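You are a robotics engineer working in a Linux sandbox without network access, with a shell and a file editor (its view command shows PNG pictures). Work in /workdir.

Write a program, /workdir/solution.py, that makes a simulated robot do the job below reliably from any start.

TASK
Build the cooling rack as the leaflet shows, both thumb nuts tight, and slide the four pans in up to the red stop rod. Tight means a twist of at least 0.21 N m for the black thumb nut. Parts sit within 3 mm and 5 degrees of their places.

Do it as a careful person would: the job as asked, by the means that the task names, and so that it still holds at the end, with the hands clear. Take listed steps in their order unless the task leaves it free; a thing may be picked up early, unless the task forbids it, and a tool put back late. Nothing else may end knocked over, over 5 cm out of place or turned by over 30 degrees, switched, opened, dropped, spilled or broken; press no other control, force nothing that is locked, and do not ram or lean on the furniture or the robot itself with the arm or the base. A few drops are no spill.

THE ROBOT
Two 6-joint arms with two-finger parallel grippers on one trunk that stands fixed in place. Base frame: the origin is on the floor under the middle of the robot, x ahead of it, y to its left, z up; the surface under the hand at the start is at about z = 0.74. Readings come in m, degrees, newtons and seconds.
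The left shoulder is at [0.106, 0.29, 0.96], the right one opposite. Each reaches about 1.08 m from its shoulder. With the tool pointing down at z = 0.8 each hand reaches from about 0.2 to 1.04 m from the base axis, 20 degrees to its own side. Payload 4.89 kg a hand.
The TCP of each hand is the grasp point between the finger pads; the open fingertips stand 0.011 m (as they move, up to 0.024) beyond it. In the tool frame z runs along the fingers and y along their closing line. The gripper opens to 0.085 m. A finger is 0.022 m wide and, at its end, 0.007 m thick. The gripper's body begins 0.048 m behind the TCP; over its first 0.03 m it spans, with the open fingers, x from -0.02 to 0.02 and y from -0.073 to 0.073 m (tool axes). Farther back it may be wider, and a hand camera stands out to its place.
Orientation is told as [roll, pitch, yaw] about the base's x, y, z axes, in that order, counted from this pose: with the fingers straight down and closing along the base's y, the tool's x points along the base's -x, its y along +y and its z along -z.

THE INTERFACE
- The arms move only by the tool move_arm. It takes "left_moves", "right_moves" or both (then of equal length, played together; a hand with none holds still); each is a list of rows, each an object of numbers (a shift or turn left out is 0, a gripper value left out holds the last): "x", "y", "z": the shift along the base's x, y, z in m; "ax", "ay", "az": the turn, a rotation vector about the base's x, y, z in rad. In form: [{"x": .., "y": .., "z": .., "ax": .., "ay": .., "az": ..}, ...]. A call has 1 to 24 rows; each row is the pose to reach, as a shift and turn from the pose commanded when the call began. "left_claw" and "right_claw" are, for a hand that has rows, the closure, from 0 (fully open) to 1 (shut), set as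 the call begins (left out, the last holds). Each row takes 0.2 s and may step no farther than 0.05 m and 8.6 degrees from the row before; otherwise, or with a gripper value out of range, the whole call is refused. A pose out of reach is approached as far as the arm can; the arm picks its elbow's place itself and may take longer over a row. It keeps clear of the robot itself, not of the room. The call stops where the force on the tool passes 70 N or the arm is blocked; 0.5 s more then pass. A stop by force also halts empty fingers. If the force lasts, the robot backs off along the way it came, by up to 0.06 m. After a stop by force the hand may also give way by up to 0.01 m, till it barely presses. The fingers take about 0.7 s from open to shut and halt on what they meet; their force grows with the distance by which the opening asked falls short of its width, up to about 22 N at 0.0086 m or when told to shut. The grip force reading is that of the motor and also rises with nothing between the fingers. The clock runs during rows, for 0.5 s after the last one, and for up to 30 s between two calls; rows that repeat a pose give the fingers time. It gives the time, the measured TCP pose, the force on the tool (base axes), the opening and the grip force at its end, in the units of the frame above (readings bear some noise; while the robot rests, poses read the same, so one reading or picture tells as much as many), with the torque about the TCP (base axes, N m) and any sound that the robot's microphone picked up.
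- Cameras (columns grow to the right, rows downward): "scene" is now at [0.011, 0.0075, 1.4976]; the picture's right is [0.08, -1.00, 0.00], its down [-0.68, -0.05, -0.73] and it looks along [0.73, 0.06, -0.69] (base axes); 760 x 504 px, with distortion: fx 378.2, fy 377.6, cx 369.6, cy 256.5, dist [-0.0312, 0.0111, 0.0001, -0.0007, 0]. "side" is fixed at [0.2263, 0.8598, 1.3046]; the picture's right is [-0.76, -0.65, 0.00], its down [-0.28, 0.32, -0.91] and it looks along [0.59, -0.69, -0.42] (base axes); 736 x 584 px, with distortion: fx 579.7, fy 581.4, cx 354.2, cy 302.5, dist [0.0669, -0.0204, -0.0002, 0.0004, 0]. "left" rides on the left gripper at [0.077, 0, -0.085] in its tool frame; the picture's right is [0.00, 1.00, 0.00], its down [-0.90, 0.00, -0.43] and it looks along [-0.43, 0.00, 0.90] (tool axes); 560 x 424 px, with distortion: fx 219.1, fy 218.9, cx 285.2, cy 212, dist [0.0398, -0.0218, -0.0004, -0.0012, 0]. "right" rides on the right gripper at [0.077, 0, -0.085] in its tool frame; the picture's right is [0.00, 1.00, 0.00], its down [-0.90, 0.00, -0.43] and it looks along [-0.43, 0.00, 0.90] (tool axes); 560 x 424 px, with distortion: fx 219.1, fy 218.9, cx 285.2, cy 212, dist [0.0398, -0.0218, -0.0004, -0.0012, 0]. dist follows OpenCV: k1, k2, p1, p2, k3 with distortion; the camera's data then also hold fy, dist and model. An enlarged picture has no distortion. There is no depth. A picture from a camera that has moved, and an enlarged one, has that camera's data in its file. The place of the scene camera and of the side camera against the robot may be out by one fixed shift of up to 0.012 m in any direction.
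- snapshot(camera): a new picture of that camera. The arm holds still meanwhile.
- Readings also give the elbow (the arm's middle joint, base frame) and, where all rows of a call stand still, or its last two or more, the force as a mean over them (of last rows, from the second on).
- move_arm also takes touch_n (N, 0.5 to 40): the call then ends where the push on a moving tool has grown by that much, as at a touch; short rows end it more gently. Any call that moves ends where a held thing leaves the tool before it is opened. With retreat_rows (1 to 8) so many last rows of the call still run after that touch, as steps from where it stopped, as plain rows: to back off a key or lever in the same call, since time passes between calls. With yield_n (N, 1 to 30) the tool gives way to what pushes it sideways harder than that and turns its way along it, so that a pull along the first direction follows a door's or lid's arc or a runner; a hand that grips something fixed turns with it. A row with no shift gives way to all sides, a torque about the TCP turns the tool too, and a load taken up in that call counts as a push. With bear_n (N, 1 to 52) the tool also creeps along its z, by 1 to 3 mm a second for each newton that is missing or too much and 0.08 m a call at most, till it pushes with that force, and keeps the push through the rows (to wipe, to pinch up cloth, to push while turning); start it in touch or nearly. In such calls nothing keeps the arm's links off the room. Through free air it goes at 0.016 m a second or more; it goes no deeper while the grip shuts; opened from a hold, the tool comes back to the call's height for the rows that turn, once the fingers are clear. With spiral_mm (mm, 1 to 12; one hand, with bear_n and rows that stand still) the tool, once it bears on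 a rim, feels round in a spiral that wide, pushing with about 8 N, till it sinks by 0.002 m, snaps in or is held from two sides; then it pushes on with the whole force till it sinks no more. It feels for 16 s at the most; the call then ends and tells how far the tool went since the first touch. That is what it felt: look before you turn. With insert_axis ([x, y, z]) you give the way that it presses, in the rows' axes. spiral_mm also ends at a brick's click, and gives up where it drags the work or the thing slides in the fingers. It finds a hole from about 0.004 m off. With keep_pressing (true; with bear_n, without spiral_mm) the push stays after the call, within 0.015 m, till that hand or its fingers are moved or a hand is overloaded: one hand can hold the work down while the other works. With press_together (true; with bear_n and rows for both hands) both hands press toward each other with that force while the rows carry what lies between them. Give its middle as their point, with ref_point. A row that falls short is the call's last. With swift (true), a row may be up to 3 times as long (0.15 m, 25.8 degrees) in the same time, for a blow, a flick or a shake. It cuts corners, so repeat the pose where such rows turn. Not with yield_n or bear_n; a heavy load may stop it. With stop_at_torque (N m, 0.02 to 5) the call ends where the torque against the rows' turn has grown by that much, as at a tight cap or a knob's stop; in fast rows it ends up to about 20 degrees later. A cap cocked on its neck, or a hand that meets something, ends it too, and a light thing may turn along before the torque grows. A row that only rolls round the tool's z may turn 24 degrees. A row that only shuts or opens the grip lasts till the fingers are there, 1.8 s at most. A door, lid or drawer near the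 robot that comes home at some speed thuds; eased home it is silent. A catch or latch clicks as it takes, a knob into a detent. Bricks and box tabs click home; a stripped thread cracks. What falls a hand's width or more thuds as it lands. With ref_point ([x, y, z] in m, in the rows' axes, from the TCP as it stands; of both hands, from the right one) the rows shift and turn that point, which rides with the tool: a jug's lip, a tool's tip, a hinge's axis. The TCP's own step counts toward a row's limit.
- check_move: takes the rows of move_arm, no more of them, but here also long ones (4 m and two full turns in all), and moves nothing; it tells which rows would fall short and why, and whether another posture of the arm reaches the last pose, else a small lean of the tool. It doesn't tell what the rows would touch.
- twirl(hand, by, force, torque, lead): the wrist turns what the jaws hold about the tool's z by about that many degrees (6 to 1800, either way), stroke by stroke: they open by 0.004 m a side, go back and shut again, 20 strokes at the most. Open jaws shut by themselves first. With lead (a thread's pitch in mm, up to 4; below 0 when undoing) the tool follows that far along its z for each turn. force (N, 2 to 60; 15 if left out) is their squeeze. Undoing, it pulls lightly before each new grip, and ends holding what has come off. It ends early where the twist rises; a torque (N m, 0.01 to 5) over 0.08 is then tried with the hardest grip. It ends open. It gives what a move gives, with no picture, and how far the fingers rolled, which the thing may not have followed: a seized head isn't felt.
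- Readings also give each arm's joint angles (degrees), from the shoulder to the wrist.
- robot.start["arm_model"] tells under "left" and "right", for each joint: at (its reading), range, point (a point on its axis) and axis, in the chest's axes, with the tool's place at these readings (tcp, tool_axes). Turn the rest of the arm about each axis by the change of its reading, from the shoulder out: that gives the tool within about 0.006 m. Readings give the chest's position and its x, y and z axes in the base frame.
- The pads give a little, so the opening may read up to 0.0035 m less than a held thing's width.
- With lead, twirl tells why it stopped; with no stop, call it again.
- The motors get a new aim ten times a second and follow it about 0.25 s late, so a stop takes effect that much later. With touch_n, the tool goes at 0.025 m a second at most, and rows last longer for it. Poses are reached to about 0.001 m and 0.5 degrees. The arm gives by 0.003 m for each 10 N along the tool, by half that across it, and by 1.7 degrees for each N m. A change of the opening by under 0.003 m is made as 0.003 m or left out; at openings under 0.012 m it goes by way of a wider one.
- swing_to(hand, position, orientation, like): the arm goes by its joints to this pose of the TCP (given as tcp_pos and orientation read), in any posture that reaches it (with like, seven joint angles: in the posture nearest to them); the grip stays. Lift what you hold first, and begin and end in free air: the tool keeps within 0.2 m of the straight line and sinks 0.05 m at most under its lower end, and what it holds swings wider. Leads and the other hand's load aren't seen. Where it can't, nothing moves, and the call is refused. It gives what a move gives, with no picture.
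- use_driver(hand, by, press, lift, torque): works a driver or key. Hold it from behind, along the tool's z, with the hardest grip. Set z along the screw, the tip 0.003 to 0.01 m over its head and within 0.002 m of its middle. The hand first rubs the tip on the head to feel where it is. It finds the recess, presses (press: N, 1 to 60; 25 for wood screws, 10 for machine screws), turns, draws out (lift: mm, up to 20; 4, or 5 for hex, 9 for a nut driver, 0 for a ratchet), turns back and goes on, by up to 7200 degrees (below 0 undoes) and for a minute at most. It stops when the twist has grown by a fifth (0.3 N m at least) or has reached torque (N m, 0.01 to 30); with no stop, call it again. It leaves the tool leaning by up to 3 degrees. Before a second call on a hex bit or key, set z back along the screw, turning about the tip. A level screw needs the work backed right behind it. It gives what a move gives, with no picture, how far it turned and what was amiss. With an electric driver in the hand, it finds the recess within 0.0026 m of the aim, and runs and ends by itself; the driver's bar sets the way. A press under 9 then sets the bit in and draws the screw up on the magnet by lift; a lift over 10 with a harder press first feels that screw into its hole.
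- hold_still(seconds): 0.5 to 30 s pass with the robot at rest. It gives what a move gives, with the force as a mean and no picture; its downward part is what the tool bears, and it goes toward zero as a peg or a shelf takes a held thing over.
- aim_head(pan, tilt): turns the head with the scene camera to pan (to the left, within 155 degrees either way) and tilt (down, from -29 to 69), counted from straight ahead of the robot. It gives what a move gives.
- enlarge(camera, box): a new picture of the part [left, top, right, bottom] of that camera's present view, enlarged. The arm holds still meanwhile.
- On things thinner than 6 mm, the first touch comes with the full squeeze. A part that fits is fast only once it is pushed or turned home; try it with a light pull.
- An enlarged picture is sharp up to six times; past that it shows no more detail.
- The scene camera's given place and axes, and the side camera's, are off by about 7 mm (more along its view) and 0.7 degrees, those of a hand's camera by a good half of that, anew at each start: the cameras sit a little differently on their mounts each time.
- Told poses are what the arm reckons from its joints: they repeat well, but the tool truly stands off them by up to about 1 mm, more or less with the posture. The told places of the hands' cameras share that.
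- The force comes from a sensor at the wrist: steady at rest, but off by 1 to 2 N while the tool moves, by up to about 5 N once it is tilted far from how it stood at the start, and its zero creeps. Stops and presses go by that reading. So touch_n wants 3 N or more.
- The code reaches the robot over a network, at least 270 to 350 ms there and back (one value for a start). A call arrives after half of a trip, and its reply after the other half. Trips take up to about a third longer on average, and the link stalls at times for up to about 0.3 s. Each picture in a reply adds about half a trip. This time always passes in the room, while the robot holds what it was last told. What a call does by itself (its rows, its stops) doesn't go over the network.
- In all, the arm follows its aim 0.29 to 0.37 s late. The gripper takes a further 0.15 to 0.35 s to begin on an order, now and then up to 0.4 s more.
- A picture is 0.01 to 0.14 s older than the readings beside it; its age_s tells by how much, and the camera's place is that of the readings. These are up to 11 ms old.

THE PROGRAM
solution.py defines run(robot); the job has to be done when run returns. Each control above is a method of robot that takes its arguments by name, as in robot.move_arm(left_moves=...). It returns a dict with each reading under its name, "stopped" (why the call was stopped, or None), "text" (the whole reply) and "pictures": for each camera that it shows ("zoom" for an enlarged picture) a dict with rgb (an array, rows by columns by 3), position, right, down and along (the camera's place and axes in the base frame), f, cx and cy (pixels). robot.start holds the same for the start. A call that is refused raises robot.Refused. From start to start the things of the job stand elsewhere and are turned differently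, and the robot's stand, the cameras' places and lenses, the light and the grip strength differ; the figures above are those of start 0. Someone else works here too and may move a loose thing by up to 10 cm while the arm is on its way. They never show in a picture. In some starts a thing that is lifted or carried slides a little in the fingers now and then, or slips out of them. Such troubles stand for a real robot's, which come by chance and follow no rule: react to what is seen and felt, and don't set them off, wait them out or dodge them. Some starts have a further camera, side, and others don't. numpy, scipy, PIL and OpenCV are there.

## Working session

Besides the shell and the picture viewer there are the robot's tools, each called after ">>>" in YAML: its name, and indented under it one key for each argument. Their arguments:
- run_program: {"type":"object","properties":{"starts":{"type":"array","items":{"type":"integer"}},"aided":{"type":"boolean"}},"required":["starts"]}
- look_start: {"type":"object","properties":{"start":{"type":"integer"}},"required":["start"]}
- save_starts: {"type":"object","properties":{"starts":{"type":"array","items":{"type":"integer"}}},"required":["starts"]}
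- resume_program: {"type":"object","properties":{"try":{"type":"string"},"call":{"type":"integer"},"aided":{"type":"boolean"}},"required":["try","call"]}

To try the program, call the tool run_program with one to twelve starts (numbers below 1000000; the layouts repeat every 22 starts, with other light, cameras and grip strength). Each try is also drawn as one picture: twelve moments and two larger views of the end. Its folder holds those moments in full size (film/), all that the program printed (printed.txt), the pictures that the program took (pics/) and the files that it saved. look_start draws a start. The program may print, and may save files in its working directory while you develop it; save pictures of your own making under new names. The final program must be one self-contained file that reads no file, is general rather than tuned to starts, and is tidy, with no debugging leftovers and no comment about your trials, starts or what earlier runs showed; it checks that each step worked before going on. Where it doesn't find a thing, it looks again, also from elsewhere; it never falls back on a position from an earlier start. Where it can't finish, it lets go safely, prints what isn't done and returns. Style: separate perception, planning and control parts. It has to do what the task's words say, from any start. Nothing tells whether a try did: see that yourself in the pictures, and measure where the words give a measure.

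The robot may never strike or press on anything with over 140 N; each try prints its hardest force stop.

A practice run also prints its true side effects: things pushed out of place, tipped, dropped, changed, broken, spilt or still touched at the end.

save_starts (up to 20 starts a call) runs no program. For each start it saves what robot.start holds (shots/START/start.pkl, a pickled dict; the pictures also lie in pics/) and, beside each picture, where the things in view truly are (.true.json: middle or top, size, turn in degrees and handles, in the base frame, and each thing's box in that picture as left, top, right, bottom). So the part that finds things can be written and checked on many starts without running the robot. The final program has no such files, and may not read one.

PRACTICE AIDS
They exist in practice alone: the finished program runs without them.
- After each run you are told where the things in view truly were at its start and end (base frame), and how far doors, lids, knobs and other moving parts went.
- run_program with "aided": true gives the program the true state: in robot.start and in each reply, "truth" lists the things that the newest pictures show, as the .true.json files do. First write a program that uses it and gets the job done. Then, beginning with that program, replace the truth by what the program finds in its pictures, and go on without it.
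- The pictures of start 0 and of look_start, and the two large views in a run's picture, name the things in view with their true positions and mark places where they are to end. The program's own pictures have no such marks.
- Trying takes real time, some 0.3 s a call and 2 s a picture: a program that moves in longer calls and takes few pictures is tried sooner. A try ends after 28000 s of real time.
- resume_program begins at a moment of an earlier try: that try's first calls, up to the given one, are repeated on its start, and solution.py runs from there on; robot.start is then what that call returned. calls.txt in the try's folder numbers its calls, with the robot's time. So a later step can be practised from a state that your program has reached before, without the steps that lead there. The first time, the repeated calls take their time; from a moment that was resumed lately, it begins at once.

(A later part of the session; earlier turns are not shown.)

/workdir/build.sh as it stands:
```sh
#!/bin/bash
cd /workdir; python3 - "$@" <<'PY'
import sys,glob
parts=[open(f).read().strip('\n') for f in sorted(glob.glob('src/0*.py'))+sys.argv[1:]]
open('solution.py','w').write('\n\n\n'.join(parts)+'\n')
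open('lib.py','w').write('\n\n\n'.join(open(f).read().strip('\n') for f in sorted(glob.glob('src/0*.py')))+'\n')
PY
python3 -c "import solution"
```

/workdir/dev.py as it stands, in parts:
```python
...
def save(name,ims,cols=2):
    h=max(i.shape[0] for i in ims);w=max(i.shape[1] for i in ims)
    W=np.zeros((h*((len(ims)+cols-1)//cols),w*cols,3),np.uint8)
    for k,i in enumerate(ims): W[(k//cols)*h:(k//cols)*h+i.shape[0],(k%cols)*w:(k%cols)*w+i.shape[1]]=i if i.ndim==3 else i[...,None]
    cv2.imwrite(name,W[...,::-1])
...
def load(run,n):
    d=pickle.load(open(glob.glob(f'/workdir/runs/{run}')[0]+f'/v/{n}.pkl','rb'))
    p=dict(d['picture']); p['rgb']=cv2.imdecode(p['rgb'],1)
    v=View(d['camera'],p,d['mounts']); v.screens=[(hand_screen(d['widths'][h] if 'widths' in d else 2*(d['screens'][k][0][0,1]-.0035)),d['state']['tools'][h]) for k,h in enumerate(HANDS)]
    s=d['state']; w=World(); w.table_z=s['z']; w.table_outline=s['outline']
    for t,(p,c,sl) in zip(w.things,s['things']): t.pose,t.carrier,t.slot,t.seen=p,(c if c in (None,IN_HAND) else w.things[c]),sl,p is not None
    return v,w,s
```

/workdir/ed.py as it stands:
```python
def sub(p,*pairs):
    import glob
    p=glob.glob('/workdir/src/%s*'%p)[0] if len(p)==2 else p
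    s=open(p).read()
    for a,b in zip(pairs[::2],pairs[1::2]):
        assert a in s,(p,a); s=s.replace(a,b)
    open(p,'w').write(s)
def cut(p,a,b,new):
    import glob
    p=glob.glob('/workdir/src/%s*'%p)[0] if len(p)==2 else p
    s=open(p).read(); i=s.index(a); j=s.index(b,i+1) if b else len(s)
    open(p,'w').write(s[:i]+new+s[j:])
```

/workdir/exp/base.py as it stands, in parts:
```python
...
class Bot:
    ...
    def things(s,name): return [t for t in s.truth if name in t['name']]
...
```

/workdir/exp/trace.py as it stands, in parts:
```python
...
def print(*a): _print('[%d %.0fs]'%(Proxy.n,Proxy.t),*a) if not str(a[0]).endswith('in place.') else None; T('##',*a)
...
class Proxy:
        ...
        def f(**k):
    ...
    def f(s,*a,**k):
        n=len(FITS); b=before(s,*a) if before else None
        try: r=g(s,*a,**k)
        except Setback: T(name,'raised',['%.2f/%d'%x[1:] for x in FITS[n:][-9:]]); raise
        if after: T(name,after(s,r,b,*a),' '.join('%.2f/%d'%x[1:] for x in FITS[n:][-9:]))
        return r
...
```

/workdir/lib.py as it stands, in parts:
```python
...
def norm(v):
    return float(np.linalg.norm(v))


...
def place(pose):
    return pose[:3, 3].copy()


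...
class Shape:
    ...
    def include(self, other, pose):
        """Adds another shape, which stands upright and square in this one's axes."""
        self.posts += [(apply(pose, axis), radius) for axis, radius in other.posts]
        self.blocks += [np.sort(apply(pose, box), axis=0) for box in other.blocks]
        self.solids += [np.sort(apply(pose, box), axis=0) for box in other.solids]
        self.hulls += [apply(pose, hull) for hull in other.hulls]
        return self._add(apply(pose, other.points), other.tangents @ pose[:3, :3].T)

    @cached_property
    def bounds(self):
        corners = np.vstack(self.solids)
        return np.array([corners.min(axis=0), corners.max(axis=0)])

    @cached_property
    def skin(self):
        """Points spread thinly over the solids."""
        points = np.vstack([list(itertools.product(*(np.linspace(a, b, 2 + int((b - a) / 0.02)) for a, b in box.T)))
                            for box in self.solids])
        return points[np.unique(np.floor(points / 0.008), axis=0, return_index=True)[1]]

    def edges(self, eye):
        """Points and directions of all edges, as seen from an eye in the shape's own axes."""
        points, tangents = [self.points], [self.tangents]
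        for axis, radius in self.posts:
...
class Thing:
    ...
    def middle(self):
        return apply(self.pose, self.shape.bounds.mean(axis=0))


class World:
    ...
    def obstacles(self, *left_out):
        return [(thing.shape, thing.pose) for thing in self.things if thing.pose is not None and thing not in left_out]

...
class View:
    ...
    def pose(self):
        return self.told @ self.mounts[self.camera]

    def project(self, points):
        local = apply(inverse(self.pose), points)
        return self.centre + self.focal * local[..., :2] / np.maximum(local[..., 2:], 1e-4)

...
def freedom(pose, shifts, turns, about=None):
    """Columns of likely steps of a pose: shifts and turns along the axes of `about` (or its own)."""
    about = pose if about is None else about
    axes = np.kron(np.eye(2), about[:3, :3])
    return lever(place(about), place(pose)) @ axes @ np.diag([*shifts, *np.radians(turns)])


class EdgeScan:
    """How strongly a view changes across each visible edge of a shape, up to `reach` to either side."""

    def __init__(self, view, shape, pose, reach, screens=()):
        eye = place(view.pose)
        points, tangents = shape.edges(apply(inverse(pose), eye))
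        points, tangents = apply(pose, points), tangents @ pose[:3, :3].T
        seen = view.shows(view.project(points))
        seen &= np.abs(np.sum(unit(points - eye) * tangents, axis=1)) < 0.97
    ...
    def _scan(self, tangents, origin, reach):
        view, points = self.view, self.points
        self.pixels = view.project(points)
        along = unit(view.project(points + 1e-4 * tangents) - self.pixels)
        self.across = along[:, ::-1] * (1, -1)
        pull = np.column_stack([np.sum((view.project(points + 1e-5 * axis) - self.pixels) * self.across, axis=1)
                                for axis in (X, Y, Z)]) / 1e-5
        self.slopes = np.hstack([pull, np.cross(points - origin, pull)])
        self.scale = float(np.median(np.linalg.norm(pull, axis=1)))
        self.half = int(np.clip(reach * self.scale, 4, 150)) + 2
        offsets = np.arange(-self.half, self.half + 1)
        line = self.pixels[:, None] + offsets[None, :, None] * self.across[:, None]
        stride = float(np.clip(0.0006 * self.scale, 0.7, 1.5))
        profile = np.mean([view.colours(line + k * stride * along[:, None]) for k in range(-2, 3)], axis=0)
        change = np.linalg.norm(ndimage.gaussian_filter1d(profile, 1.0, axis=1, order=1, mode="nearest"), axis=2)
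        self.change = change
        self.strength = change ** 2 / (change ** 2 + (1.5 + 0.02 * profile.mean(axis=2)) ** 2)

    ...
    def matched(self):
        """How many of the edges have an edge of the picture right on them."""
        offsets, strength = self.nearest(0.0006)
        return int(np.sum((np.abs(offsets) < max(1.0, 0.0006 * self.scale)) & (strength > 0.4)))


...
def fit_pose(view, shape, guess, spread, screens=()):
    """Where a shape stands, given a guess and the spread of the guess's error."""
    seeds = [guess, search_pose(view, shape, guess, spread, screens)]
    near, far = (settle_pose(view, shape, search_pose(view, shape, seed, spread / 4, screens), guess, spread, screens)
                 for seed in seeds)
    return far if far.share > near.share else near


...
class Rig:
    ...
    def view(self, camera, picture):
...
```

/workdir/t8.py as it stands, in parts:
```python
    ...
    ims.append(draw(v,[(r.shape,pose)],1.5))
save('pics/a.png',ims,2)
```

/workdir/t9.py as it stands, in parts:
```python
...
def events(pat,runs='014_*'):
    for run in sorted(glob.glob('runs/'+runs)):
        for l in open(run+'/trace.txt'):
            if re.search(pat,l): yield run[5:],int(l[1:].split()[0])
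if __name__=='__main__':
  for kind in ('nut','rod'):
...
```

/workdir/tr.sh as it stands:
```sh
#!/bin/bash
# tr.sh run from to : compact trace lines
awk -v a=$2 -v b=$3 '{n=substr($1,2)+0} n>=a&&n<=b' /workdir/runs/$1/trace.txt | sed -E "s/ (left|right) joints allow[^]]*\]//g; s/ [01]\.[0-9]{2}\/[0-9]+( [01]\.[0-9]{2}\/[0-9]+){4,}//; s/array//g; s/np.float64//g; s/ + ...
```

```bash
cd /workdir; ./tr.sh 016_start12 139 226 'survey|locate|fit_fallen|next_leg|##|regard' 200 | sed -E 's/(le|ba|ho|pa)\[[^]]*\] ?//g'; cat dev.py
```

```text
[139 315s] ## DROP nut [ 739 -200 965]
[141 319s] ## Trying again: the nut slipped out of the fingers.
[145 323s] fit_fallen (nut 20 ([ 792 -219 753]) tilt 90 0.61/109)
[146 323s] fit_fallen (nut 20 ([ 771 -377 753]) tilt 90 0.45/103)
[147 323s] fit_fallen (nut 3 ([861 17 775]) tilt 91 0.50/112)
[148 323s] fit_fallen (nut 15 ([774 9 761]) tilt 49 0.65/118)
[148 323s] survey nu[774 9 761] nu[ 798 -540 746] 
[148 323s] next_leg ((18.5) right 10 table) 
[148 323s] next_leg ((2.6) right 1 seat) 
[148 323s] next_leg ((2.6) right 1 seat) 
[150 343s] locate (nut ([-0.4 0.7 -0.  0.1 0.1 1.4]))
[153 349s] regard (nut toolframe ([ 0.4 0.1 0.3 -0.  -0.  0. ]) ([ 0.3 -0.  -0.4]) 0.99)
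[157 359s] regard (nut toolframe ([ 0.  -0.  -0.  0.1 -0.1 -0. ]) ([ 0.3 -0.  -0.4]) 0.99)
[162 368s] ## The right thumb nut is tight at 0.00 N m.
[166 373s] fit_fallen (nut 1 ([774 9 761]) tilt 48 0.68/117)
[167 373s] fit_fallen (nut 20 ([1182 -267 771]) tilt 72 1.00/9)
[167 373s] survey nu[774 9 761] 
[167 373s] next_leg ((18.9) right 10 table) 
[167 373s] next_leg ((18.9) right 10 table) 
[169 390s] locate (nut None)
[169 390s] ## Trying again: the nut no longer lies as it was seen.
[173 397s] fit_fallen (nut 1 ([772 9 763]) tilt 43 0.79/126)
[174 397s] fit_fallen (nut 20 ([ 801 -214 746]) tilt 174 0.90/30)
[175 397s] fit_fallen (nut 20 ([782 9 754]) tilt 46 0.73/115)
[176 397s] fit_fallen (nut 20 ([ 763 -383 761]) tilt 90 0.43/117)
[176 397s] survey nu[772 9 763] 
[176 397s] next_leg ((19.3) right 13 table) 
[176 397s] next_leg ((19.3) right 13 table) 
[178 421s] locate (nut ([ 5.8 -1.1 -5.  0.  -1.  0.2]))
[180 423s] locate (nut ([ 7.  -1.4 16.3 -7.8 179.2 6.9]))
[180 423s] ## Trying again: the nut no longer lies as it was seen.
[184 430s] fit_fallen (nut 1 ([772 9 764]) tilt 136 0.82/122)
[184 430s] survey nu[772 9 764] 
[184 430s] next_leg ((19.3) right 13 table) 
[184 430s] next_leg ((19.3) right 13 table) 
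[186 445s] locate (nut None)
[186 445s] ## Trying again: the nut no longer lies as it was seen.
[189 450s] survey nu[772 9 764] 
[189 450s] next_leg ((21.5) left 11 table) 
[189 450s] next_leg ((21.5) left 11 table) 
[191 465s] locate (nut ([-15.1 -3.8 -0.8 -0.5 -25.4 -1.2]))
[191 465s] ## Trying again: the nut no longer lies as it was seen.
[195 472s] fit_fallen (nut 1 ([755 0 763]) tilt 136 0.39/118)
[196 472s] fit_fallen (nut 20 ([ 801 -214 746]) tilt 180 0.83/29)
[197 472s] fit_fallen (nut 20 ([776 16 769]) tilt 90 0.61/117)
[198 472s] fit_fallen (nut 17 ([ 769 -136 767]) tilt 136 0.82/125)
[198 472s] survey nu[ 769 -136 767] 
[198 472s] next_leg ((16.4) right 13 table) 
[198 472s] next_leg ((16.4) right 13 table) 
[200 495s] locate (nut None)
[200 495s] ## Trying again: the nut no longer lies as it was seen.
[203 500s] survey nu[ 769 -136 767] 
[203 500s] next_leg ((16.8) left 12 table) 
[203 500s] next_leg ((16.8) left 12 table) 
[205 515s] locate (nut ([-1.6 5.1 2.7 -0.  1.1 0.1]))
[207 517s] locate (nut ([-0.2 1.8 1.6 -0.  1.2 0.2]))
[211 527s] ## Trying again: the fingers did not close on the nut.
[214 532s] survey nu[ 767 -129 771] 
[214 532s] next_leg ((16.1) left 11 table) 
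[214 532s] next_leg ((16.1) left 11 table) 
[216 546s] locate (nut ([-11.8 -0.7 -5.9 1.4 -22.  0.9]))
[218 548s] locate (nut None)
[218 548s] ## Trying again: the nut no longer lies as it was seen.
[222 554s] fit_fallen (nut 1 ([ 756 -130 764]) tilt 136 0.39/124)
[223 554s] fit_fallen (nut 20 ([ 781 -389 752]) tilt 140 0.80/87)
[223 554s] survey nu[ 781 -389 752] 
[223 554s] next_leg ((18.5) right 8 table) 
[223 554s] next_leg ((18.5) right 8 table) 
[225 572s] locate (nut None)
[225 572s] ## Giving up: the nut no longer lies as it was seen.
[226 577s] ## Not done: left thumb nut lower black pan lower silver pan upper black pan upper silver pan.
from lib import *
import pickle
np.set_printoptions(suppress=True,precision=2,linewidth=200)
def draw(view,items,sc=2,screens=()):
    im=cv2.resize(view.rgb,None,fx=sc,fy=sc,interpolation=cv2.INTER_CUBIC)
    im=(255*np.clip(im/255.,0,1)**0.7).astype(np.uint8)
    for shape,pose in items:
        s=EdgeScan(view,shape,pose,0.002,[i for i in list(items)+list(screens) if i[1] is not pose])
        if not s.count: continue
        off,st=s.nearest(0.0006)
        for p,o,t in zip(s.pixels,off,st):
            ok=abs(o)<max(1,0.0006*s.scale) and t>0.4
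            cv2.circle(im,tuple(int(v) for v in np.rint(((p+0.5)*sc-0.5)*16)),20,(0,255,0) if ok else (255,0,0),-1,cv2.LINE_AA,4)
    return im
def save(name,ims,cols=2):
    h=max(i.shape[0] for i in ims);w=max(i.shape[1] for i in ims)
    W=np.zeros((h*((len(ims)+cols-1)//cols),w*cols,3),np.uint8)
    for k,i in enumerate(ims): W[(k//cols)*h:(k//cols)*h+i.shape[0],(k%cols)*w:(k%cols)*w+i.shape[1]]=i if i.ndim==3 else i[...,None]
    cv2.imwrite(name,W[...,::-1])
def mm(d): return np.concatenate([d[:3]*1000,np.degrees(d[3:])])
import glob,time
def survey_log(s): return pickle.load(open(glob.glob(f'/workdir/runs/01[12]_start{s}')[0]+'/log.pkl','rb'))
KIND={'side frame':('frame','dark'),'red stop rod':('rod','red'),'wooden top bar':('bar','wood'),'black bun pan':('pan','dark'),'silver bun pan':('pan','pale'),'black thumb nut':('nut','dark')}
def errors(w,truth):
    out=[]
    for t in truth:
        if t['name'] not in KIND: continue
        c=[p for p in w.parts if (p.kind,p.colour)==KIND[t['name']] and p.pose is not None]
        out.append(t['name'].split()[-1][0]+('%d'%(1000*min(norm(p.middle-t['centre']) for p in c)) if c else 'X'))
    return ' '.join(out)
def load(run,n):
    d=pickle.load(open(glob.glob(f'/workdir/runs/{run}')[0]+f'/v/{n}.pkl','rb'))
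    p=dict(d['picture']); p['rgb']=cv2.imdecode(p['rgb'],1)
    v=View(d['camera'],p,d['mounts']); v.screens=[(hand_screen(d['widths'][h] if 'widths' in d else 2*(d['screens'][k][0][0,1]-.0035)),d['state']['tools'][h]) for k,h in enumerate(HANDS)]
    s=d['state']; w=World(); w.table_z=s['z']; w.table_outline=s['outline']
    for t,(p,c,sl) in zip(w.things,s['things']): t.pose,t.carrier,t.slot,t.seen=p,(c if c in (None,IN_HAND) else w.things[c]),sl,p is not None
    return v,w,s
```

```bash
cd /workdir && cat > vw.py <<'E'
import sys
from dev import *
run=sys.argv[1]; cols=int(sys.argv[2]); sc=float(sys.argv[3]); ims=[]
for n in sys.argv[4:]:
    r=run
    if ':' in n: r,n=n.split(':')
    v,w,s=load(r,int(n))
    im=(255*np.clip(cv2.resize(v.rgb,None,fx=sc,fy=sc,interpolation=cv2.INTER_AREA)/255.,0,1)**0.75).astype(np.uint8)
    cv2.putText(im,n,(5,20),0,0.6,(255,0,0),2); ims.append(im)
save('pics/a.png',ims,cols)
E
python3 vw.py 016_start12 3 0.7 143 144 145 148 174 178
```

```text
(no output)
```

View /workdir/pics/a.png

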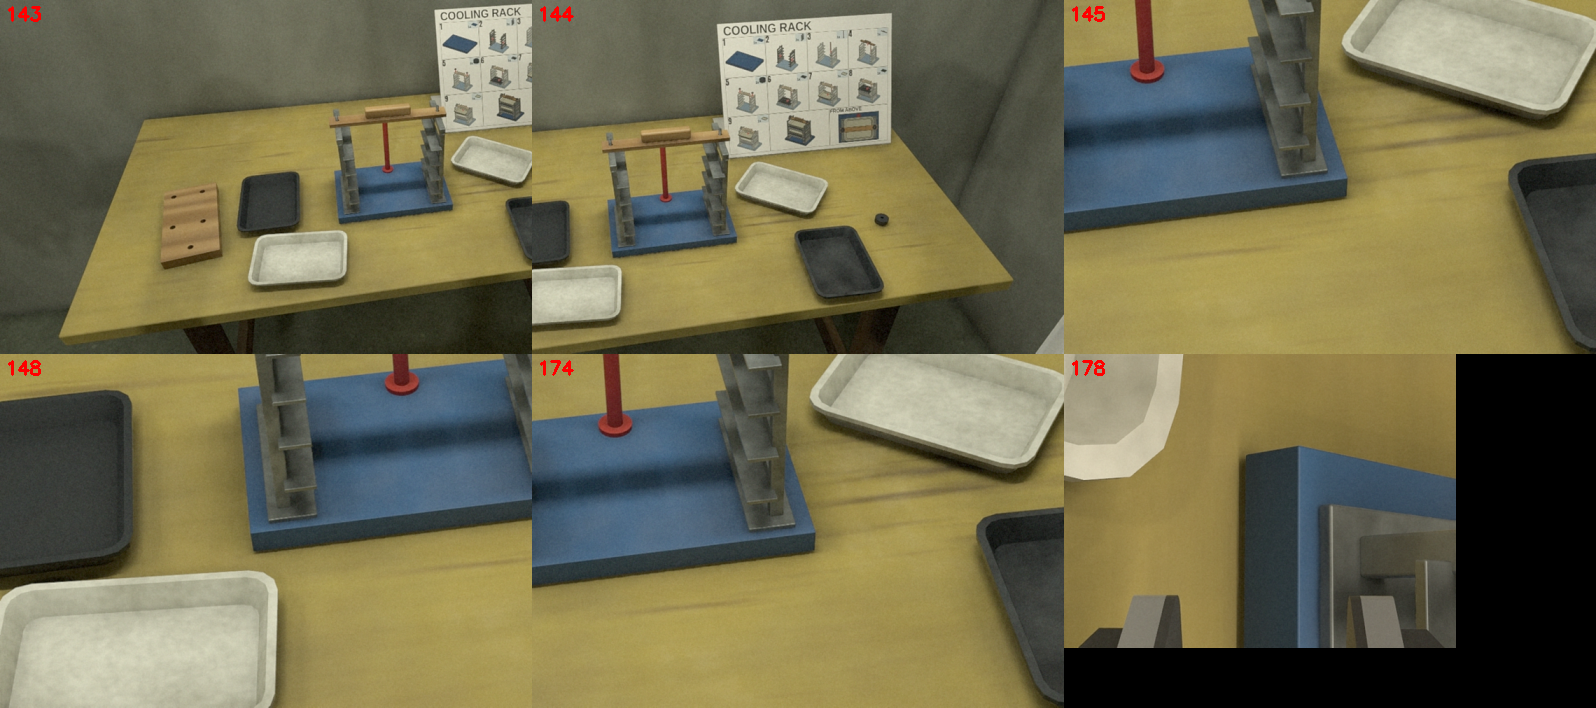

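```bash
cd /workdir && f(){ ./tr.sh $1 $2 $3 "$4" 170 | sed -E 's/(le|ba|ho|pa)\[[^]]*\] ?//g' | uniq; }; f 016_start17 182 245 'survey|locate|fit_fallen|next_leg|##|regard|misfit'; echo; f 016_start14 175 190 'survey|locate|fit_fallen|next_leg|##|regard|misfit'; echo;  f 016_start13 154 200 'survey|locate|fit_fallen|next_leg|##|misfit'
```

```text
[182 423s] ## DROP nut [ 840 -608 775]
[184 427s] ## Trying again: the nut slipped out of the fingers.
[188 430s] fit_fallen (nut 20 ([ 841 -610 746]) tilt 0 0.87/114)
[188 430s] survey nu[ 841 -610 746] nu[ 721 -433 746] pa[684 171 749
[188 430s] next_leg ((2.7) right 1 seat) 
[188 430s] next_leg ((15.2) right 9 table) 
[188 430s] next_leg ((2.7) right 1 seat) 
[190 441s] locate (nut ([-2.6 0.8 0.2 -0.  -0.  1.3]))
[193 447s] regard (nut toolframe ([-0.  0.1 -0.  -0.4 0.  0.1]) ([ 0.1 -0.  -0.2]) 0.99)
[197 458s] regard (nut toolframe ([-0.  -0.1 0.1 -0.1 -0.3 0. ]) ([ 0.1 -0.  -0.2]) 0.99)
[202 468s] misfit (nut ([ 0.  0.6 -0.9 -0.4 -0.  -0.1])) 0.99/111 0.99/111 0.94/640
[202 468s] ## The right thumb nut is tight at 0.00 N m.
[205 473s] survey nu[ 721 -433 746] 
[205 473s] next_leg ((15.9) right 9 table) 
[207 485s] locate (nut ([ -2.7 1.1 -16.4 0.2 179.8 0. ]))
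[207 485s] ## Trying again: the nut no longer lies as it was seen.
[210 490s] survey nu[ 719 -432 743] 
[210 490s] next_leg ((4.1) right 2 seat) 
[212 498s] locate (nut ([ 0.5 -0.4 -0.1 0.2 0.1 0. ]))
[215 505s] regard (nut toolframe ([ 0.4 0.5 0.3 0.1 0.1 -0. ]) ([-0.6 0.  0.9]) 0.83)
[219 518s] regard (nut toolframe ([-0.1 -0.  0.1 -0.  -0.1 0. ]) ([-0.6 0.  0.9]) 0.87)
[224 528s] misfit (nut ([-0.1 0.6 -9.9 -0.2 -0.1 0.3])) 0.44/111 0.91/106 0.99/126
[224 528s] ## Trying again: the nut sits 9.9 mm off its place.
[227 533s] survey nu[858 1 957] 
[227 533s] next_leg ((7.0) left 2 seat) 
[229 540s] locate (nut ([ 1.9 -1.2 -0.2 0.3 0.1 0.1]))
[232 546s] regard (nut toolframe ([0.1 0.4 0.2 0.  0.3 0. ]) ([-0.1 0.  0.1]) 0.90)
[235 551s] regard (nut toolframe ([ 3.9 -0.  -5.5 -0.  -4.8 0. ]) ([-0.1 0.  0.1]) 0.89)
[237 553s] regard (nut toolframe ([-3.9 0.1 6.4 0.1 4.5 -0.1]) ([-0.1 0.  0.1]) 0.85)
[239 556s] regard (nut toolframe ([ 0.1 0.  -0.2 0.  0.1 -0. ]) ([-0.1 0.  0.1]) 0.85)
[244 565s] misfit (nut ([-0.1 -0.2 -9.9 0.5 -0.  -0.1])) 0.40/111 0.93/111 0.83/585
[244 565s] ## Trying again: the nut sits 9.9 mm off its place.

[175 414s] ## DROP nut [ 799 -261 791]
[177 418s] ## Trying again: the nut slipped out of the fingers.
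[181 422s] fit_fallen (nut 20 ([ 794 -269 746]) tilt 180 0.95/129)
[181 422s] survey nu[ 794 -269 746] 
[181 422s] next_leg ((26.0) left 9 table) 
[184 439s] locate (nut ([ -0.5 0.5 -17.5 -0.6 -179.9 -0.2]))
[184 439s] ## Trying again: the nut no longer lies as it was seen.
[188 447s] survey nu[ 793 -268 742] 
[188 447s] next_leg None 
[188 447s] ## Trying again: no way was found to bring the nut to its place.
[190 447s] survey nu[ 793 -268 742] 
[190 447s] next_leg None 
[190 447s] ## Trying again: no way was found to bring the nut to its place.

[154 356s] ## DROP nut [ 811 -397 774]
[156 360s] ## Trying again: the nut slipped out of the fingers.
[160 364s] fit_fallen (nut 20 ([ 827 -485 745]) tilt 0 0.86/113)
[160 364s] survey nu[ 827 -485 745] nu[ 884 -169 755] pa[ 891 -287 749
[160 364s] next_leg ((2.7) right 1 seat) 
[160 364s] next_leg None 
[160 364s] next_leg ((2.7) right 1 seat) 
[162 376s] locate (nut ([ 2.1 0.3 14.4 -3.1 179.7 0.7]))
[162 376s] ## Trying again: the nut no longer lies as it was seen.
[165 380s] survey nu[ 830 -484 746] nu[ 884 -169 755] pa[ 891 -287 749
[165 380s] next_leg ((15.1) right 8 table) 
[165 380s] next_leg None 
[165 380s] next_leg ((15.1) right 8 table) 
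[167 395s] locate (nut ([-0.3 0.4 0.8 -0.2 0.  0. ]))
[174 411s] ## DROP nut [ 783 -483 788]
[176 415s] ## Trying again: the nut slipped out of the fingers.
[180 418s] fit_fallen (nut 20 ([ 787 -478 745]) tilt 0 0.87/113)
[180 418s] survey nu[ 787 -478 745] nu[ 884 -169 755] pa[ 891 -287 749
[180 418s] next_leg ((2.7) right 1 seat) 
[180 418s] next_leg None 
[180 418s] next_leg ((2.7) right 1 seat) 
[182 429s] locate (nut ([ 1.9 0.7 14.1 -2.4 179.7 0.7]))
[182 429s] ## Trying again: the nut no longer lies as it was seen.
[185 434s] survey nu[ 789 -477 746] nu[ 884 -169 755] pa[ 891 -287 749
[185 434s] next_leg ((14.9) right 8 table) 
[185 434s] next_leg None 
[185 434s] next_leg ((14.9) right 8 table) 
[187 447s] locate (nut ([-0.3 0.2 0.9 -0.2 0.  0.3]))
[194 463s] ## DROP nut [ 759 -479 788]
[196 467s] ## Trying again: the nut slipped out of the fingers.
[200 470s] fit_fallen (nut 20 ([ 753 -487 746]) tilt 180 0.83/145)
[200 470s] survey nu[ 753 -487 746] nu[ 884 -169 755] pa[ 891 -287 749
[200 470s] next_leg ((14.9) right 8 table) 
[200 470s] next_leg None 
[200 470s] next_leg ((14.9) right 8 table) 
```

```bash
cd /workdir && cat > crop.py <<'E'
from dev import *
def crop(run,n,pt,half=0.03,px=300):
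    v,w,s=load(run,n); c=v.project(np.array(pt)); r=half*v.focal[0]/norm(place(v.pose)-pt)
    M=np.array([[2*r/px,0,c[0]-r],[0,2*r/px,c[1]-r]])
    im=cv2.warpAffine(v.rgb,M,(px,px),flags=cv2.INTER_CUBIC|cv2.WARP_INVERSE_MAP)
    im=(255*np.clip(im/180.,0,1)**0.6).astype(np.uint8); cv2.putText(im,run[-7:]+':%d'%n,(5,15),0,0.5,(255,0,0),1); return im
E
python3 - <<'E'
from crop import *
L=[('016_start17',207,(.72,-.433,.747)),('016_start14',184,(.794,-.269,.747)),('016_start13',162,(.829,-.485,.747)),('016_start17',190,(.84,-.61,.747)),('016_start17',215,(.72,-.433,.747)),
('016_start17',160,(.72,-.433,.747)),('016_start14',181,(.794,-.269,.747)),('016_start13',160,(.829,-.485,.747)),('016_start17',188,(.84,-.61,.747)),('016_start17',193,(.84,-.61,.747))]
save('pics/a.png',[crop(*l) for l in L],5)
E
```

```text
(no output)
```

View /workdir/pics/a.png

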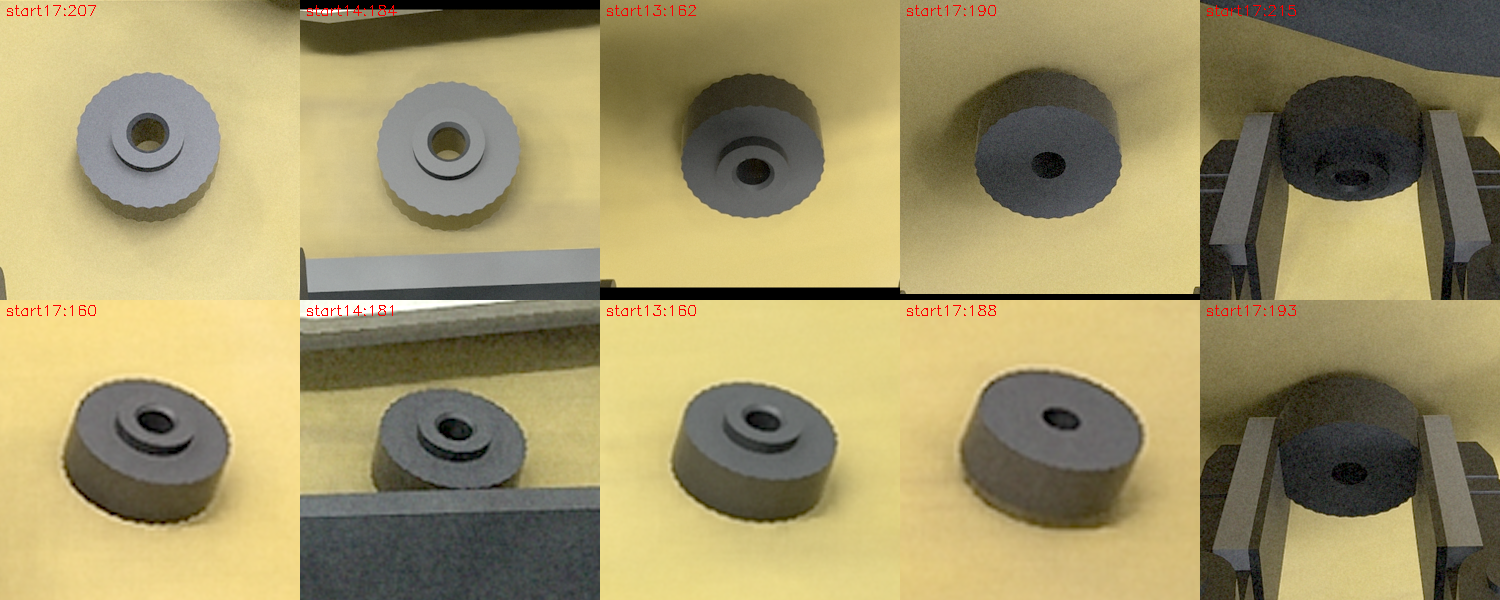

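```bash
cd /workdir; f(){ ./tr.sh $1 $2 $3 "$4" 170 | sed -E 's/(le|ho|pa)\[[^]]*\] ?//g' | uniq; }; f 016_start15 146 188 'survey|fit_fallen|next_leg|##'; f 016_start16 107 113 'survey|fit_fallen|next_leg|##';  f 016_start14 129 150 'survey|fit_fallen|next_leg|##'; f 016_start13 138 150 'survey|fit_fallen|next_leg|##'; python3 - <<'E'
from crop import *
import glob
for r in ('016_start15','016_start16','016_start13'): print(sorted(int(f.split('/')[-1][:-4]) for f in glob.glob('runs/%s/v/[0-9]*.pkl'%r))[-32:])
E
```

```text
[146 336s] ## DROP nut [ 860 -226 978]
[148 340s] ## Trying again: the nut slipped out of the fingers.
[152 345s] fit_fallen (nut 1 ([ 873 -232 973]) tilt 32 0.77/124)
[153 345s] fit_fallen (nut 20 ([ 894 -221 753]) tilt 90 0.98/46)
[153 345s] survey ba[ 870 -100 749] nu[ 894 -221 753] nu[ 775 -610 746] pa[ 896 -349 7
[153 345s] next_leg None 
[153 345s] next_leg ((2.6) right 1 seat) 
[162 374s] ## DROP nut [ 860 -270 847]
[164 378s] ## Trying again: the nut slipped out of the fingers.
[168 382s] fit_fallen (nut 20 ([ 907 -336 748]) tilt 1 0.92/114)
[168 382s] survey ba[ 870 -100 749] nu[ 894 -221 753] nu[ 907 -336 748] pa[ 896 -349 7
[168 382s] next_leg None 
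[168 382s] next_leg ((5.5) right 1 seat) 
[185 425s] ## The right thumb nut is tight at 0.00 N m.
[188 430s] survey ba[ 870 -100 749] nu[ 894 -221 753] 
[188 430s] next_leg None 
[188 430s] ## Trying again: no way was found to bring the nut to its place.
[107 262s] ## DROP bar [ 798 -366 979]
[109 266s] ## Trying again: the bar slipped out of the fingers.
[113 270s] fit_fallen (bar 11 ([ 809 -370 757]) tilt 56 0.93/199)
[113 270s] survey ba[ 919 -150 749] ba[ 809 -370 757] nu[ 891 -601 746] nu[ 792 -719 746] pa[982 95 749
[113 270s] next_leg None 
[113 270s] ## Trying again: no way was found to bring the bar to its place.
[129 300s] ## DROP nut [ 859 -199 978]
[131 305s] ## Trying again: the nut slipped out of the fingers.
[135 309s] fit_fallen (nut 1 ([ 863 -195 969]) tilt 32 0.61/127)
[136 309s] fit_fallen (nut 20 ([ 800 -260 745]) tilt 180 0.91/138)
[136 309s] survey ba[869 -49 749] nu[ 965 -522 746] nu[ 800 -260 745] pa[684 109 749
[136 309s] next_leg ((2.7) right 1 seat) 
[136 309s] next_leg ((18.6) right 8 table) 
[136 309s] next_leg ((2.7) right 1 seat) 
[150 347s] ## The right thumb nut is tight at 0.00 N m.
[138 320s] ## DROP nut [ 860 -198 978]
[140 324s] ## Trying again: the nut slipped out of the fingers.
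[144 330s] fit_fallen (nut 1 ([ 891 -190 982]) tilt 27 0.63/116)
[145 330s] fit_fallen (nut 3 ([ 884 -169 755]) tilt 77 0.98/63)
[145 330s] survey ba[870 -49 749] nu[ 770 -557 746] nu[ 884 -169 755] pa[ 891 -287 749
[145 330s] next_leg ((2.7) right 1 seat) 
[145 330s] next_leg None 
[145 330s] next_leg ((2.7) right 1 seat) 
[139, 142, 150, 151, 152, 153, 155, 158, 166, 167, 168, 170, 173, 176, 180, 185, 187, 188, 189, 190, 191, 192, 193, 194, 195, 196, 197, 198, 199, 200, 201, 202]
[55, 59, 61, 64, 69, 71, 77, 79, 80, 82, 85, 89, 95, 97, 98, 100, 103, 111, 112, 113, 114, 115, 116, 117, 118, 119, 120, 121, 122, 123, 124, 125]
[180, 182, 184, 185, 187, 190, 198, 199, 200, 202, 205, 208, 215, 218, 222, 227, 229, 230, 231, 232, 233, 234, 235, 236, 237, 238, 239, 240, 241, 242, 243, 244]
```

```bash
cd /workdir && python3 vw.py 016_start15 3 0.62 152 153 016_start16:113 016_start13:145 016_start13:227 016_start13:230;  ./tr.sh 016_start13 200 232 'survey|fit_fallen|next_leg|##|locate' 170 | sed -E 's/(le|ba|ho|pa)\[[^]]*\] ?//g' | uniq
```

```text
[200 470s] fit_fallen (nut 20 ([ 753 -487 746]) tilt 180 0.83/145)
[200 470s] survey nu[ 753 -487 746] nu[ 884 -169 755] pa[ 891 -287 749
[200 470s] next_leg ((14.9) right 8 table) 
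[200 470s] next_leg None 
[200 470s] next_leg ((14.9) right 8 table) 
[202 487s] locate (nut ([-1.3 2.8 0.8 -0.1 -0.2 0.3]))
[212 511s] next_leg ((4.7) right 3 seat) 
[215 519s] locate (nut ([-1.4 1.4 -1.  -0.2 0.2 0.2]))
[227 544s] ## The right thumb nut is tight at 0.00 N m.
[230 550s] survey nu[ 884 -169 755] 
[230 550s] next_leg None 
[230 550s] ## Trying again: no way was found to bring the nut to its place.
[232 550s] survey nu[ 884 -169 755] 
[232 550s] next_leg None 
[232 550s] ## Trying again: no way was found to bring the nut to its place.
```

View /workdir/pics/a.png

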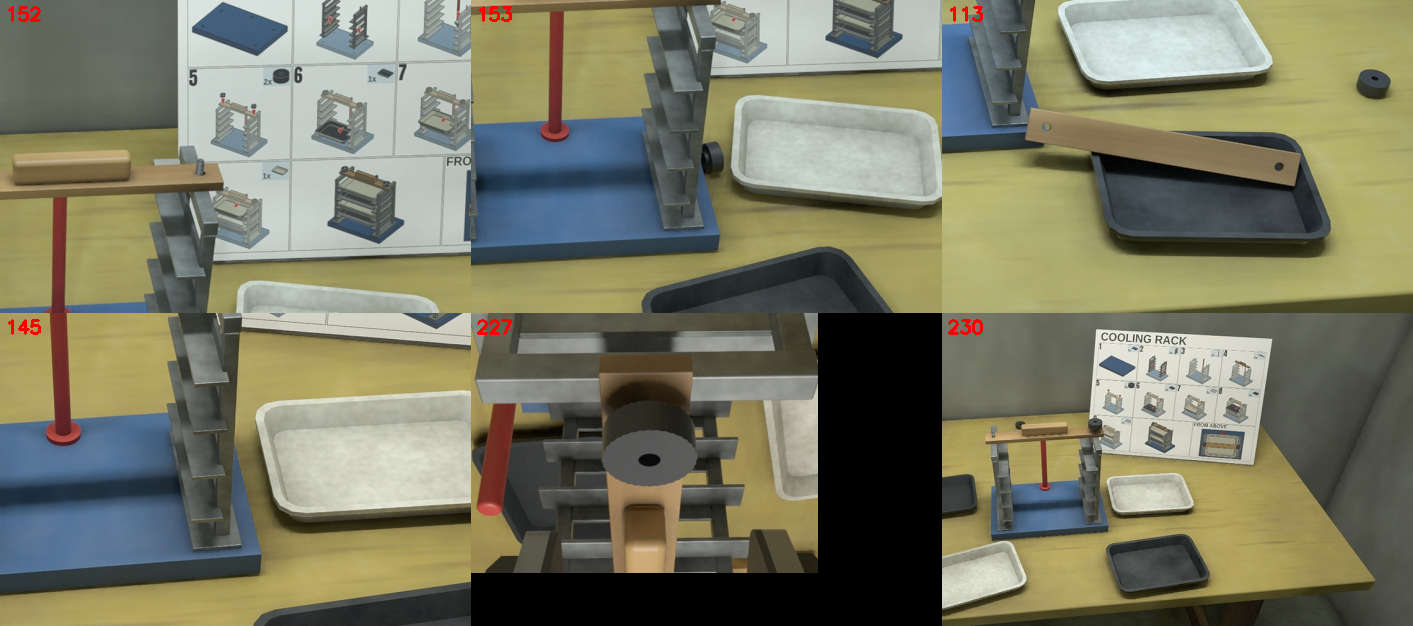

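```bash
cd /workdir && cat t9.py | head -20; cat > t14.py <<'E'
from dev import *
import re,sys
def events(pat,runs):
    for r in sorted(glob.glob('runs/'+runs)):
        for l in open(r+'/trace.txt'):
            m=re.match(r"\[(\d+) \d+s\] (%s) \('(\w+)'"%pat,l)
            if m: yield r[5:],int(m[1]),m[2],m[3],l
if __name__=='__main__':
    out=[]
    for run,n,what,kind,l in list(events('locate|regard|misfit','01[56]_*')):
        try: v,w,s=load(run,n)
        except Exception as e: continue
        c=[p for p in w.parts if p.kind==kind and p.pose is not None]
        p=min(c,key=lambda p:norm(p.middle-place(s['tools'][v.camera]))+(0 if what!='misfit' else 5*abs(p.middle[1]-w.base.pose[1,3])*(kind=='pan')-p.middle[2]*(kind=='pan')))
        f=fit_pose(v,p.shape,p.pose,freedom(p.pose,[0.002]*3,[1]*3),w.obstacles(p))
        out.append((run,n,what,w.things.index(p),f.pose,f.share,f.count))
    pickle.dump(out,open('pics/fits.pkl','wb')); print(len(out))
E
time python3 t14.py
```

```text
from dev import *
import re
def events(pat,runs='014_*'):
    for run in sorted(glob.glob('runs/'+runs)):
        for l in open(run+'/trace.txt'):
            if re.search(pat,l): yield run[5:],int(l[1:].split()[0])
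if __name__=='__main__':
  for kind in ('nut','rod'):
    for run,n in events(r"\] locate \('%s', arr"%kind):
        v,w,s=load(run,n); eye=place(v.pose)
        p=min([p for p in w.parts if p.kind==kind and p.pose is not None],key=lambda p:norm(v.project(p.middle)-v.size/2))
        g=p.pose.copy(); g=flat_pose(*g[:2,3],w.table_z+(0.022 if kind=='rod' else 0))
        f=fit_pose(v,p.shape,g,freedom(g,(.003,.003,.00005),(.05,.05,1)))
        out=[]
        parts={'nut':[Shape().circle(0,0,.014,.014,48),Shape().circle(0,0,.014,.0032,24),Shape(.0015).post(0,0,(.003,.014),.014)],
               'rod':[Shape().circle(0,0,.004,.013,40),Shape().circle(0,0,ROD_TOP,.006,24),Shape().post(0,0,(.004,ROD_TOP),.006)]}[kind]
        for sh in parts:
            if not sh.blocks: sh.block((0,1e-5),(0,1e-5),(0,1e-5))
            sc=EdgeScan(v,sh,f.pose,.002); off,st=sc.nearest(.0007); loc=apply(inverse(f.pose),sc.points); rad=unit(loc*(1,1,0))@f.pose[:3,:3].T
            A=np.column_stack([dots(sc.slopes[:,:3],rad),sc.slopes[:,2]]); ok=st>.4
726
real	0m39.492s
user	1m15.508s
sys	0m0.783s
```

```bash
cd /workdir && python3 - <<'E'
from dev import *
for run,n in [('016_start12',178),('016_start12',205),('016_start12',148),('016_start12',143),('016_start17',215),('016_start17',207),('016_start13',145),('016_start13',162),('016_start14',184),('016_start14',181),('016_start15',153)]:
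    v,w,s=load(run,n)
    p=cv2.blur(v.rgb,(1,5)); g=np.linalg.norm(ndimage.gaussian_filter1d(p,1.0,axis=1,order=1),axis=2); b=p.mean(axis=2)
    print(run,n,v.camera,' '.join('%d:%.2f/%.2f'%(a,np.median(g[m]),np.percentile(g[m],25)) for a in (10,25,40,60,90,130,170) for m in [(b>=a)&(b<a*1.3+10)] if m.sum()>1500),'all %.2f'%np.median(g))
for run,n,i in [('016_start12',178,7),('016_start12',205,7),('016_start12',207,7),('016_start12',216,7)]:
    v,w,s=load(run,n); p=[p for p in w.parts if p.kind=='nut' and p.carrier is None][0]
    f=fit_pose(v,p.shape,p.pose,freedom(p.pose,[.005]*3,[5]*3),w.obstacles(p)); sc=EdgeScan(v,p.shape,f.pose,.001,w.obstacles(p)); print(n,f[1:],len(p.shape.points))
E
python3 vw.py 016_start12 4 0.6 205 207 216 198
```

```text
016_start12 178 right 10:1.82/1.03 25:0.82/0.49 40:0.85/0.50 60:0.82/0.50 90:0.74/0.46 130:0.87/0.50 170:0.81/0.49 all 0.80
016_start12 205 left 10:0.99/0.61 25:1.39/0.76 40:1.28/0.72 60:0.98/0.61 90:1.05/0.65 all 1.06
016_start12 148 scene 10:1.17/0.69 25:0.98/0.61 40:1.67/0.90 60:1.15/0.69 90:0.94/0.60 130:1.28/0.73 170:1.25/0.73 all 1.08
016_start12 143 scene 10:0.99/0.62 25:1.10/0.67 40:1.05/0.63 60:1.06/0.64 90:1.11/0.68 130:2.26/1.04 170:1.75/0.86 all 1.11
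016_start17 215 right 10:0.89/0.57 25:0.98/0.60 40:0.97/0.59 60:1.00/0.63 90:0.92/0.58 all 0.94
016_start17 207 right 10:1.25/0.72 25:1.40/0.76 40:1.51/0.79 60:1.07/0.62 90:0.88/0.56 all 0.92
016_start13 145 scene 10:0.37/0.22 25:0.50/0.27 40:1.22/0.55 60:0.92/0.46 90:0.38/0.24 130:1.03/0.48 170:0.81/0.37 all 0.52
016_start13 162 right 10:0.53/0.31 25:0.41/0.26 40:0.40/0.25 60:0.42/0.27 90:0.38/0.25 all 0.41
016_start14 184 left 10:0.40/0.26 25:1.00/0.46 40:1.48/0.60 60:0.50/0.29 90:0.43/0.27 all 0.47
016_start14 181 scene 10:0.91/0.56 25:0.98/0.59 40:1.16/0.66 60:1.38/0.77 90:0.89/0.56 130:1.42/0.77 170:1.24/0.70 all 1.02
016_start15 153 scene 10:0.50/0.29 25:0.57/0.31 40:1.08/0.50 60:0.88/0.45 90:0.47/0.29 130:1.00/0.45 170:0.61/0.32 all 0.62
178 (0.8041237113402062, 97) 176
205 (0.7777777777777778, 108) 176
207 (0.7757009345794392, 107) 176
216 (0.7477477477477478, 111) 176
```

View /workdir/pics/a.png

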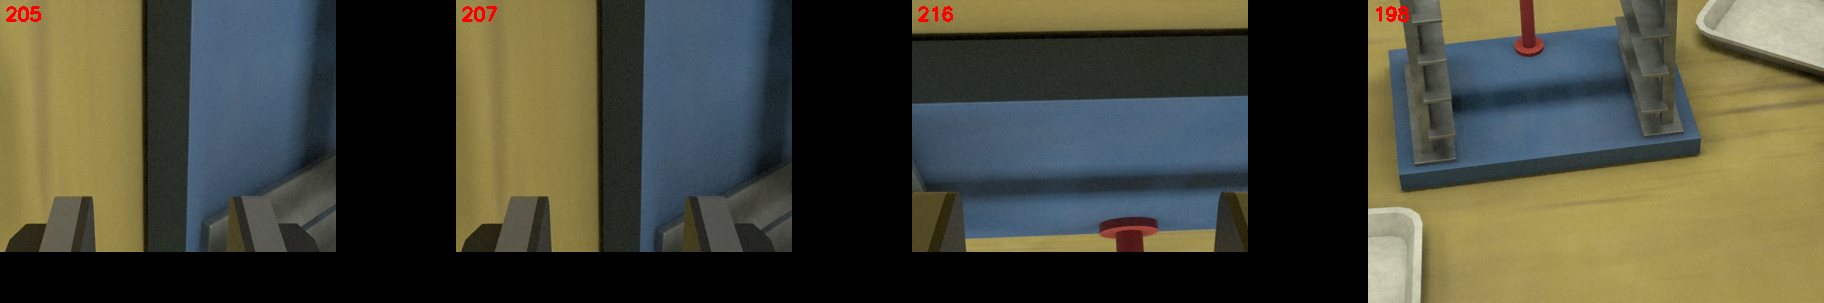

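```bash
cd /workdir && python3 - <<'E'
from ed import *
sub('03','''    def project(self, points):
        local''','''    @cached_property
    def grain(self):
        """The usual change from pixel to pixel where the picture shows no edge."""
        change = ndimage.gaussian_filter1d(cv2.blur(self.rgb, (1, 5))[::5], 1.0, axis=1, order=1)
        return float(np.median(np.linalg.norm(change, axis=2)))

    def project(self, points):
        local''',
'''        self.change = change
        self.strength = change ** 2 / (change ** 2 + (1.5 + 0.02 * profile.mean(axis=2)) ** 2)''',
'''        faint = np.maximum(1.5 + 0.02 * profile.mean(axis=2), GRAIN_FACTOR * view.grain)
        self.change, self.strength = change, change ** 2 / (change ** 2 + faint ** 2)''',
'class EdgeScan:','GRAIN_FACTOR = 3.5\n\n\nclass EdgeScan:')
E
./build.sh exp/trace.py; cat > t15.py <<'E'
from dev import *
import lib,collections
F=pickle.load(open('pics/fits.pkl','rb')); R=collections.defaultdict(list)
KS=(0,3,3.5,4.2)
for run,n,what,i,pose,sh,c in F:
    if sh<0.6 or (run=='016_start12' and n>165): continue
    v,w,s=load(run,n); p=w.things[i]; row=[]
    for k in KS:
        lib.GRAIN_FACTOR=k; sc=EdgeScan(v,p.shape,pose,.001,w.obstacles(p)); row.append(sc.matched()/sc.count)
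    R[what,p.kind,p.colour].append((row,run[2:3]+run[9:],n,v.grain))
for k,r in sorted(R.items()):
    a=np.array([x[0] for x in r]); r.sort(key=lambda x:x[0][2]); print(k,len(a),'med',np.median(a,axis=0),'worst',*['%s:%d g%.1f %.2f>%.2f'%(x[1],x[2],x[3],x[0][0],x[0][2]) for x in r[:3]])
for n in (178,205,207,216,198):
    v,w,s=load('016_start12',n); p=w.parts[4]; _,w2,_=load('016_start12',200 if n==198 else n); pose=[q for q in w2.parts if q.kind=='nut' and q.carrier is None][0].pose; row=[]
    for k in KS:
        lib.GRAIN_FACTOR=k; row.append(fit_pose(v,p.shape,pose,freedom(pose,[.005]*3,[5]*3),w.obstacles(*w.parts[4:6])).share)
    print(n,np.array(row))
E
python3 t15.py
```

```text
('locate', 'bar', 'wood') 20 med [0.91 0.91 0.9  0.89] worst 615:106 g1.1 0.86>0.82 54:98 g1.0 0.93>0.87 612:98 g0.8 0.89>0.87
('locate', 'frame', 'dark') 48 med [0.94 0.94 0.93 0.92] worst 615:61 g1.3 0.86>0.80 55:61 g1.1 0.88>0.84 53:61 g1.3 0.89>0.85
('locate', 'nut', 'dark') 50 med [0.97 0.94 0.94 0.93] worst 613:182 g0.4 0.82>0.82 614:155 g0.8 0.84>0.82 511:134 g0.5 0.82>0.82
('locate', 'pan', 'dark') 20 med [0.97 0.97 0.96 0.96] worst 510:326 g0.8 0.81>0.81 53:304 g0.8 0.90>0.89 54:388 g1.1 0.96>0.93
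('locate', 'pan', 'pale') 14 med [0.98 0.98 0.98 0.98] worst 53:321 g1.0 0.95>0.94 57:371 g1.0 0.95>0.95 56:343 g1.0 0.95>0.95
('locate', 'rod', 'red') 17 med [0.96 0.96 0.96 0.96] worst 510:81 g0.6 0.84>0.84 617:79 g0.6 0.92>0.92 52:80 g0.7 0.92>0.92
('misfit', 'bar', 'wood') 15 med [0.92 0.92 0.92 0.92] worst 612:127 g1.1 0.88>0.87 511:119 g1.0 0.91>0.90 54:111 g1.2 0.90>0.90
('misfit', 'frame', 'dark') 32 med [0.94 0.93 0.93 0.92] worst 510:76 g1.3 0.89>0.87 55:75 g1.2 0.89>0.87 59:74 g1.0 0.88>0.88
('misfit', 'nut', 'dark') 44 med [0.99 0.97 0.97 0.96] worst 617:292 g0.9 0.91>0.89 617:224 g1.1 0.90>0.90 617:276 g1.1 0.90>0.90
('misfit', 'pan', 'dark') 15 med [0.88 0.86 0.83 0.8 ] worst 59:393 g0.8 0.69>0.64 54:401 g1.1 0.78>0.67 59:345 g0.8 0.82>0.79
('misfit', 'pan', 'pale') 16 med [0.9  0.9  0.9  0.89] worst 56:320 g0.9 0.85>0.84 55:325 g1.1 0.86>0.85 53:342 g0.9 0.85>0.85
('misfit', 'rod', 'red') 16 med [0.93 0.93 0.93 0.93] worst 511:93 g0.9 0.87>0.87 54:92 g0.7 0.88>0.88 617:94 g0.8 0.89>0.89
('regard', 'bar', 'wood') 36 med [0.95 0.94 0.93 0.91] worst 615:124 g1.1 0.82>0.76 617:103 g1.1 0.85>0.79 53:102 g1.3 0.95>0.80
('regard', 'frame', 'dark') 102 med [0.87 0.86 0.86 0.84] worst 615:59 g1.3 0.61>0.60 57:41 g1.2 0.70>0.69 615:64 g1.3 0.84>0.72
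('regard', 'nut', 'dark') 105 med [0.92 0.88 0.88 0.87] worst 617:215 g0.9 0.82>0.49 511:290 g0.6 0.60>0.60 511:241 g0.6 0.63>0.63
('regard', 'pan', 'dark') 36 med [0.97 0.97 0.97 0.96] worst 56:332 g0.9 0.93>0.90 54:391 g1.1 0.95>0.93 55:348 g0.9 0.96>0.94
('regard', 'pan', 'pale') 28 med [0.99 0.99 0.99 0.99] worst 510:315 g1.2 0.94>0.94 510:312 g1.0 0.95>0.95 56:346 g0.8 0.96>0.96
('regard', 'rod', 'red') 34 med [0.95 0.95 0.95 0.95] worst 54:86 g0.7 0.90>0.90 56:86 g0.9 0.90>0.90 615:88 g1.1 0.91>0.91
178 [0.8  0.78 0.77 0.76]
205 [0.78 0.72 0.58 0.71]
207 [0.78 0.59 0.58 0.58]
216 [0.75 0.68 0.68 0.68]
198 [0.81 0.74 0.72 0.72]
```

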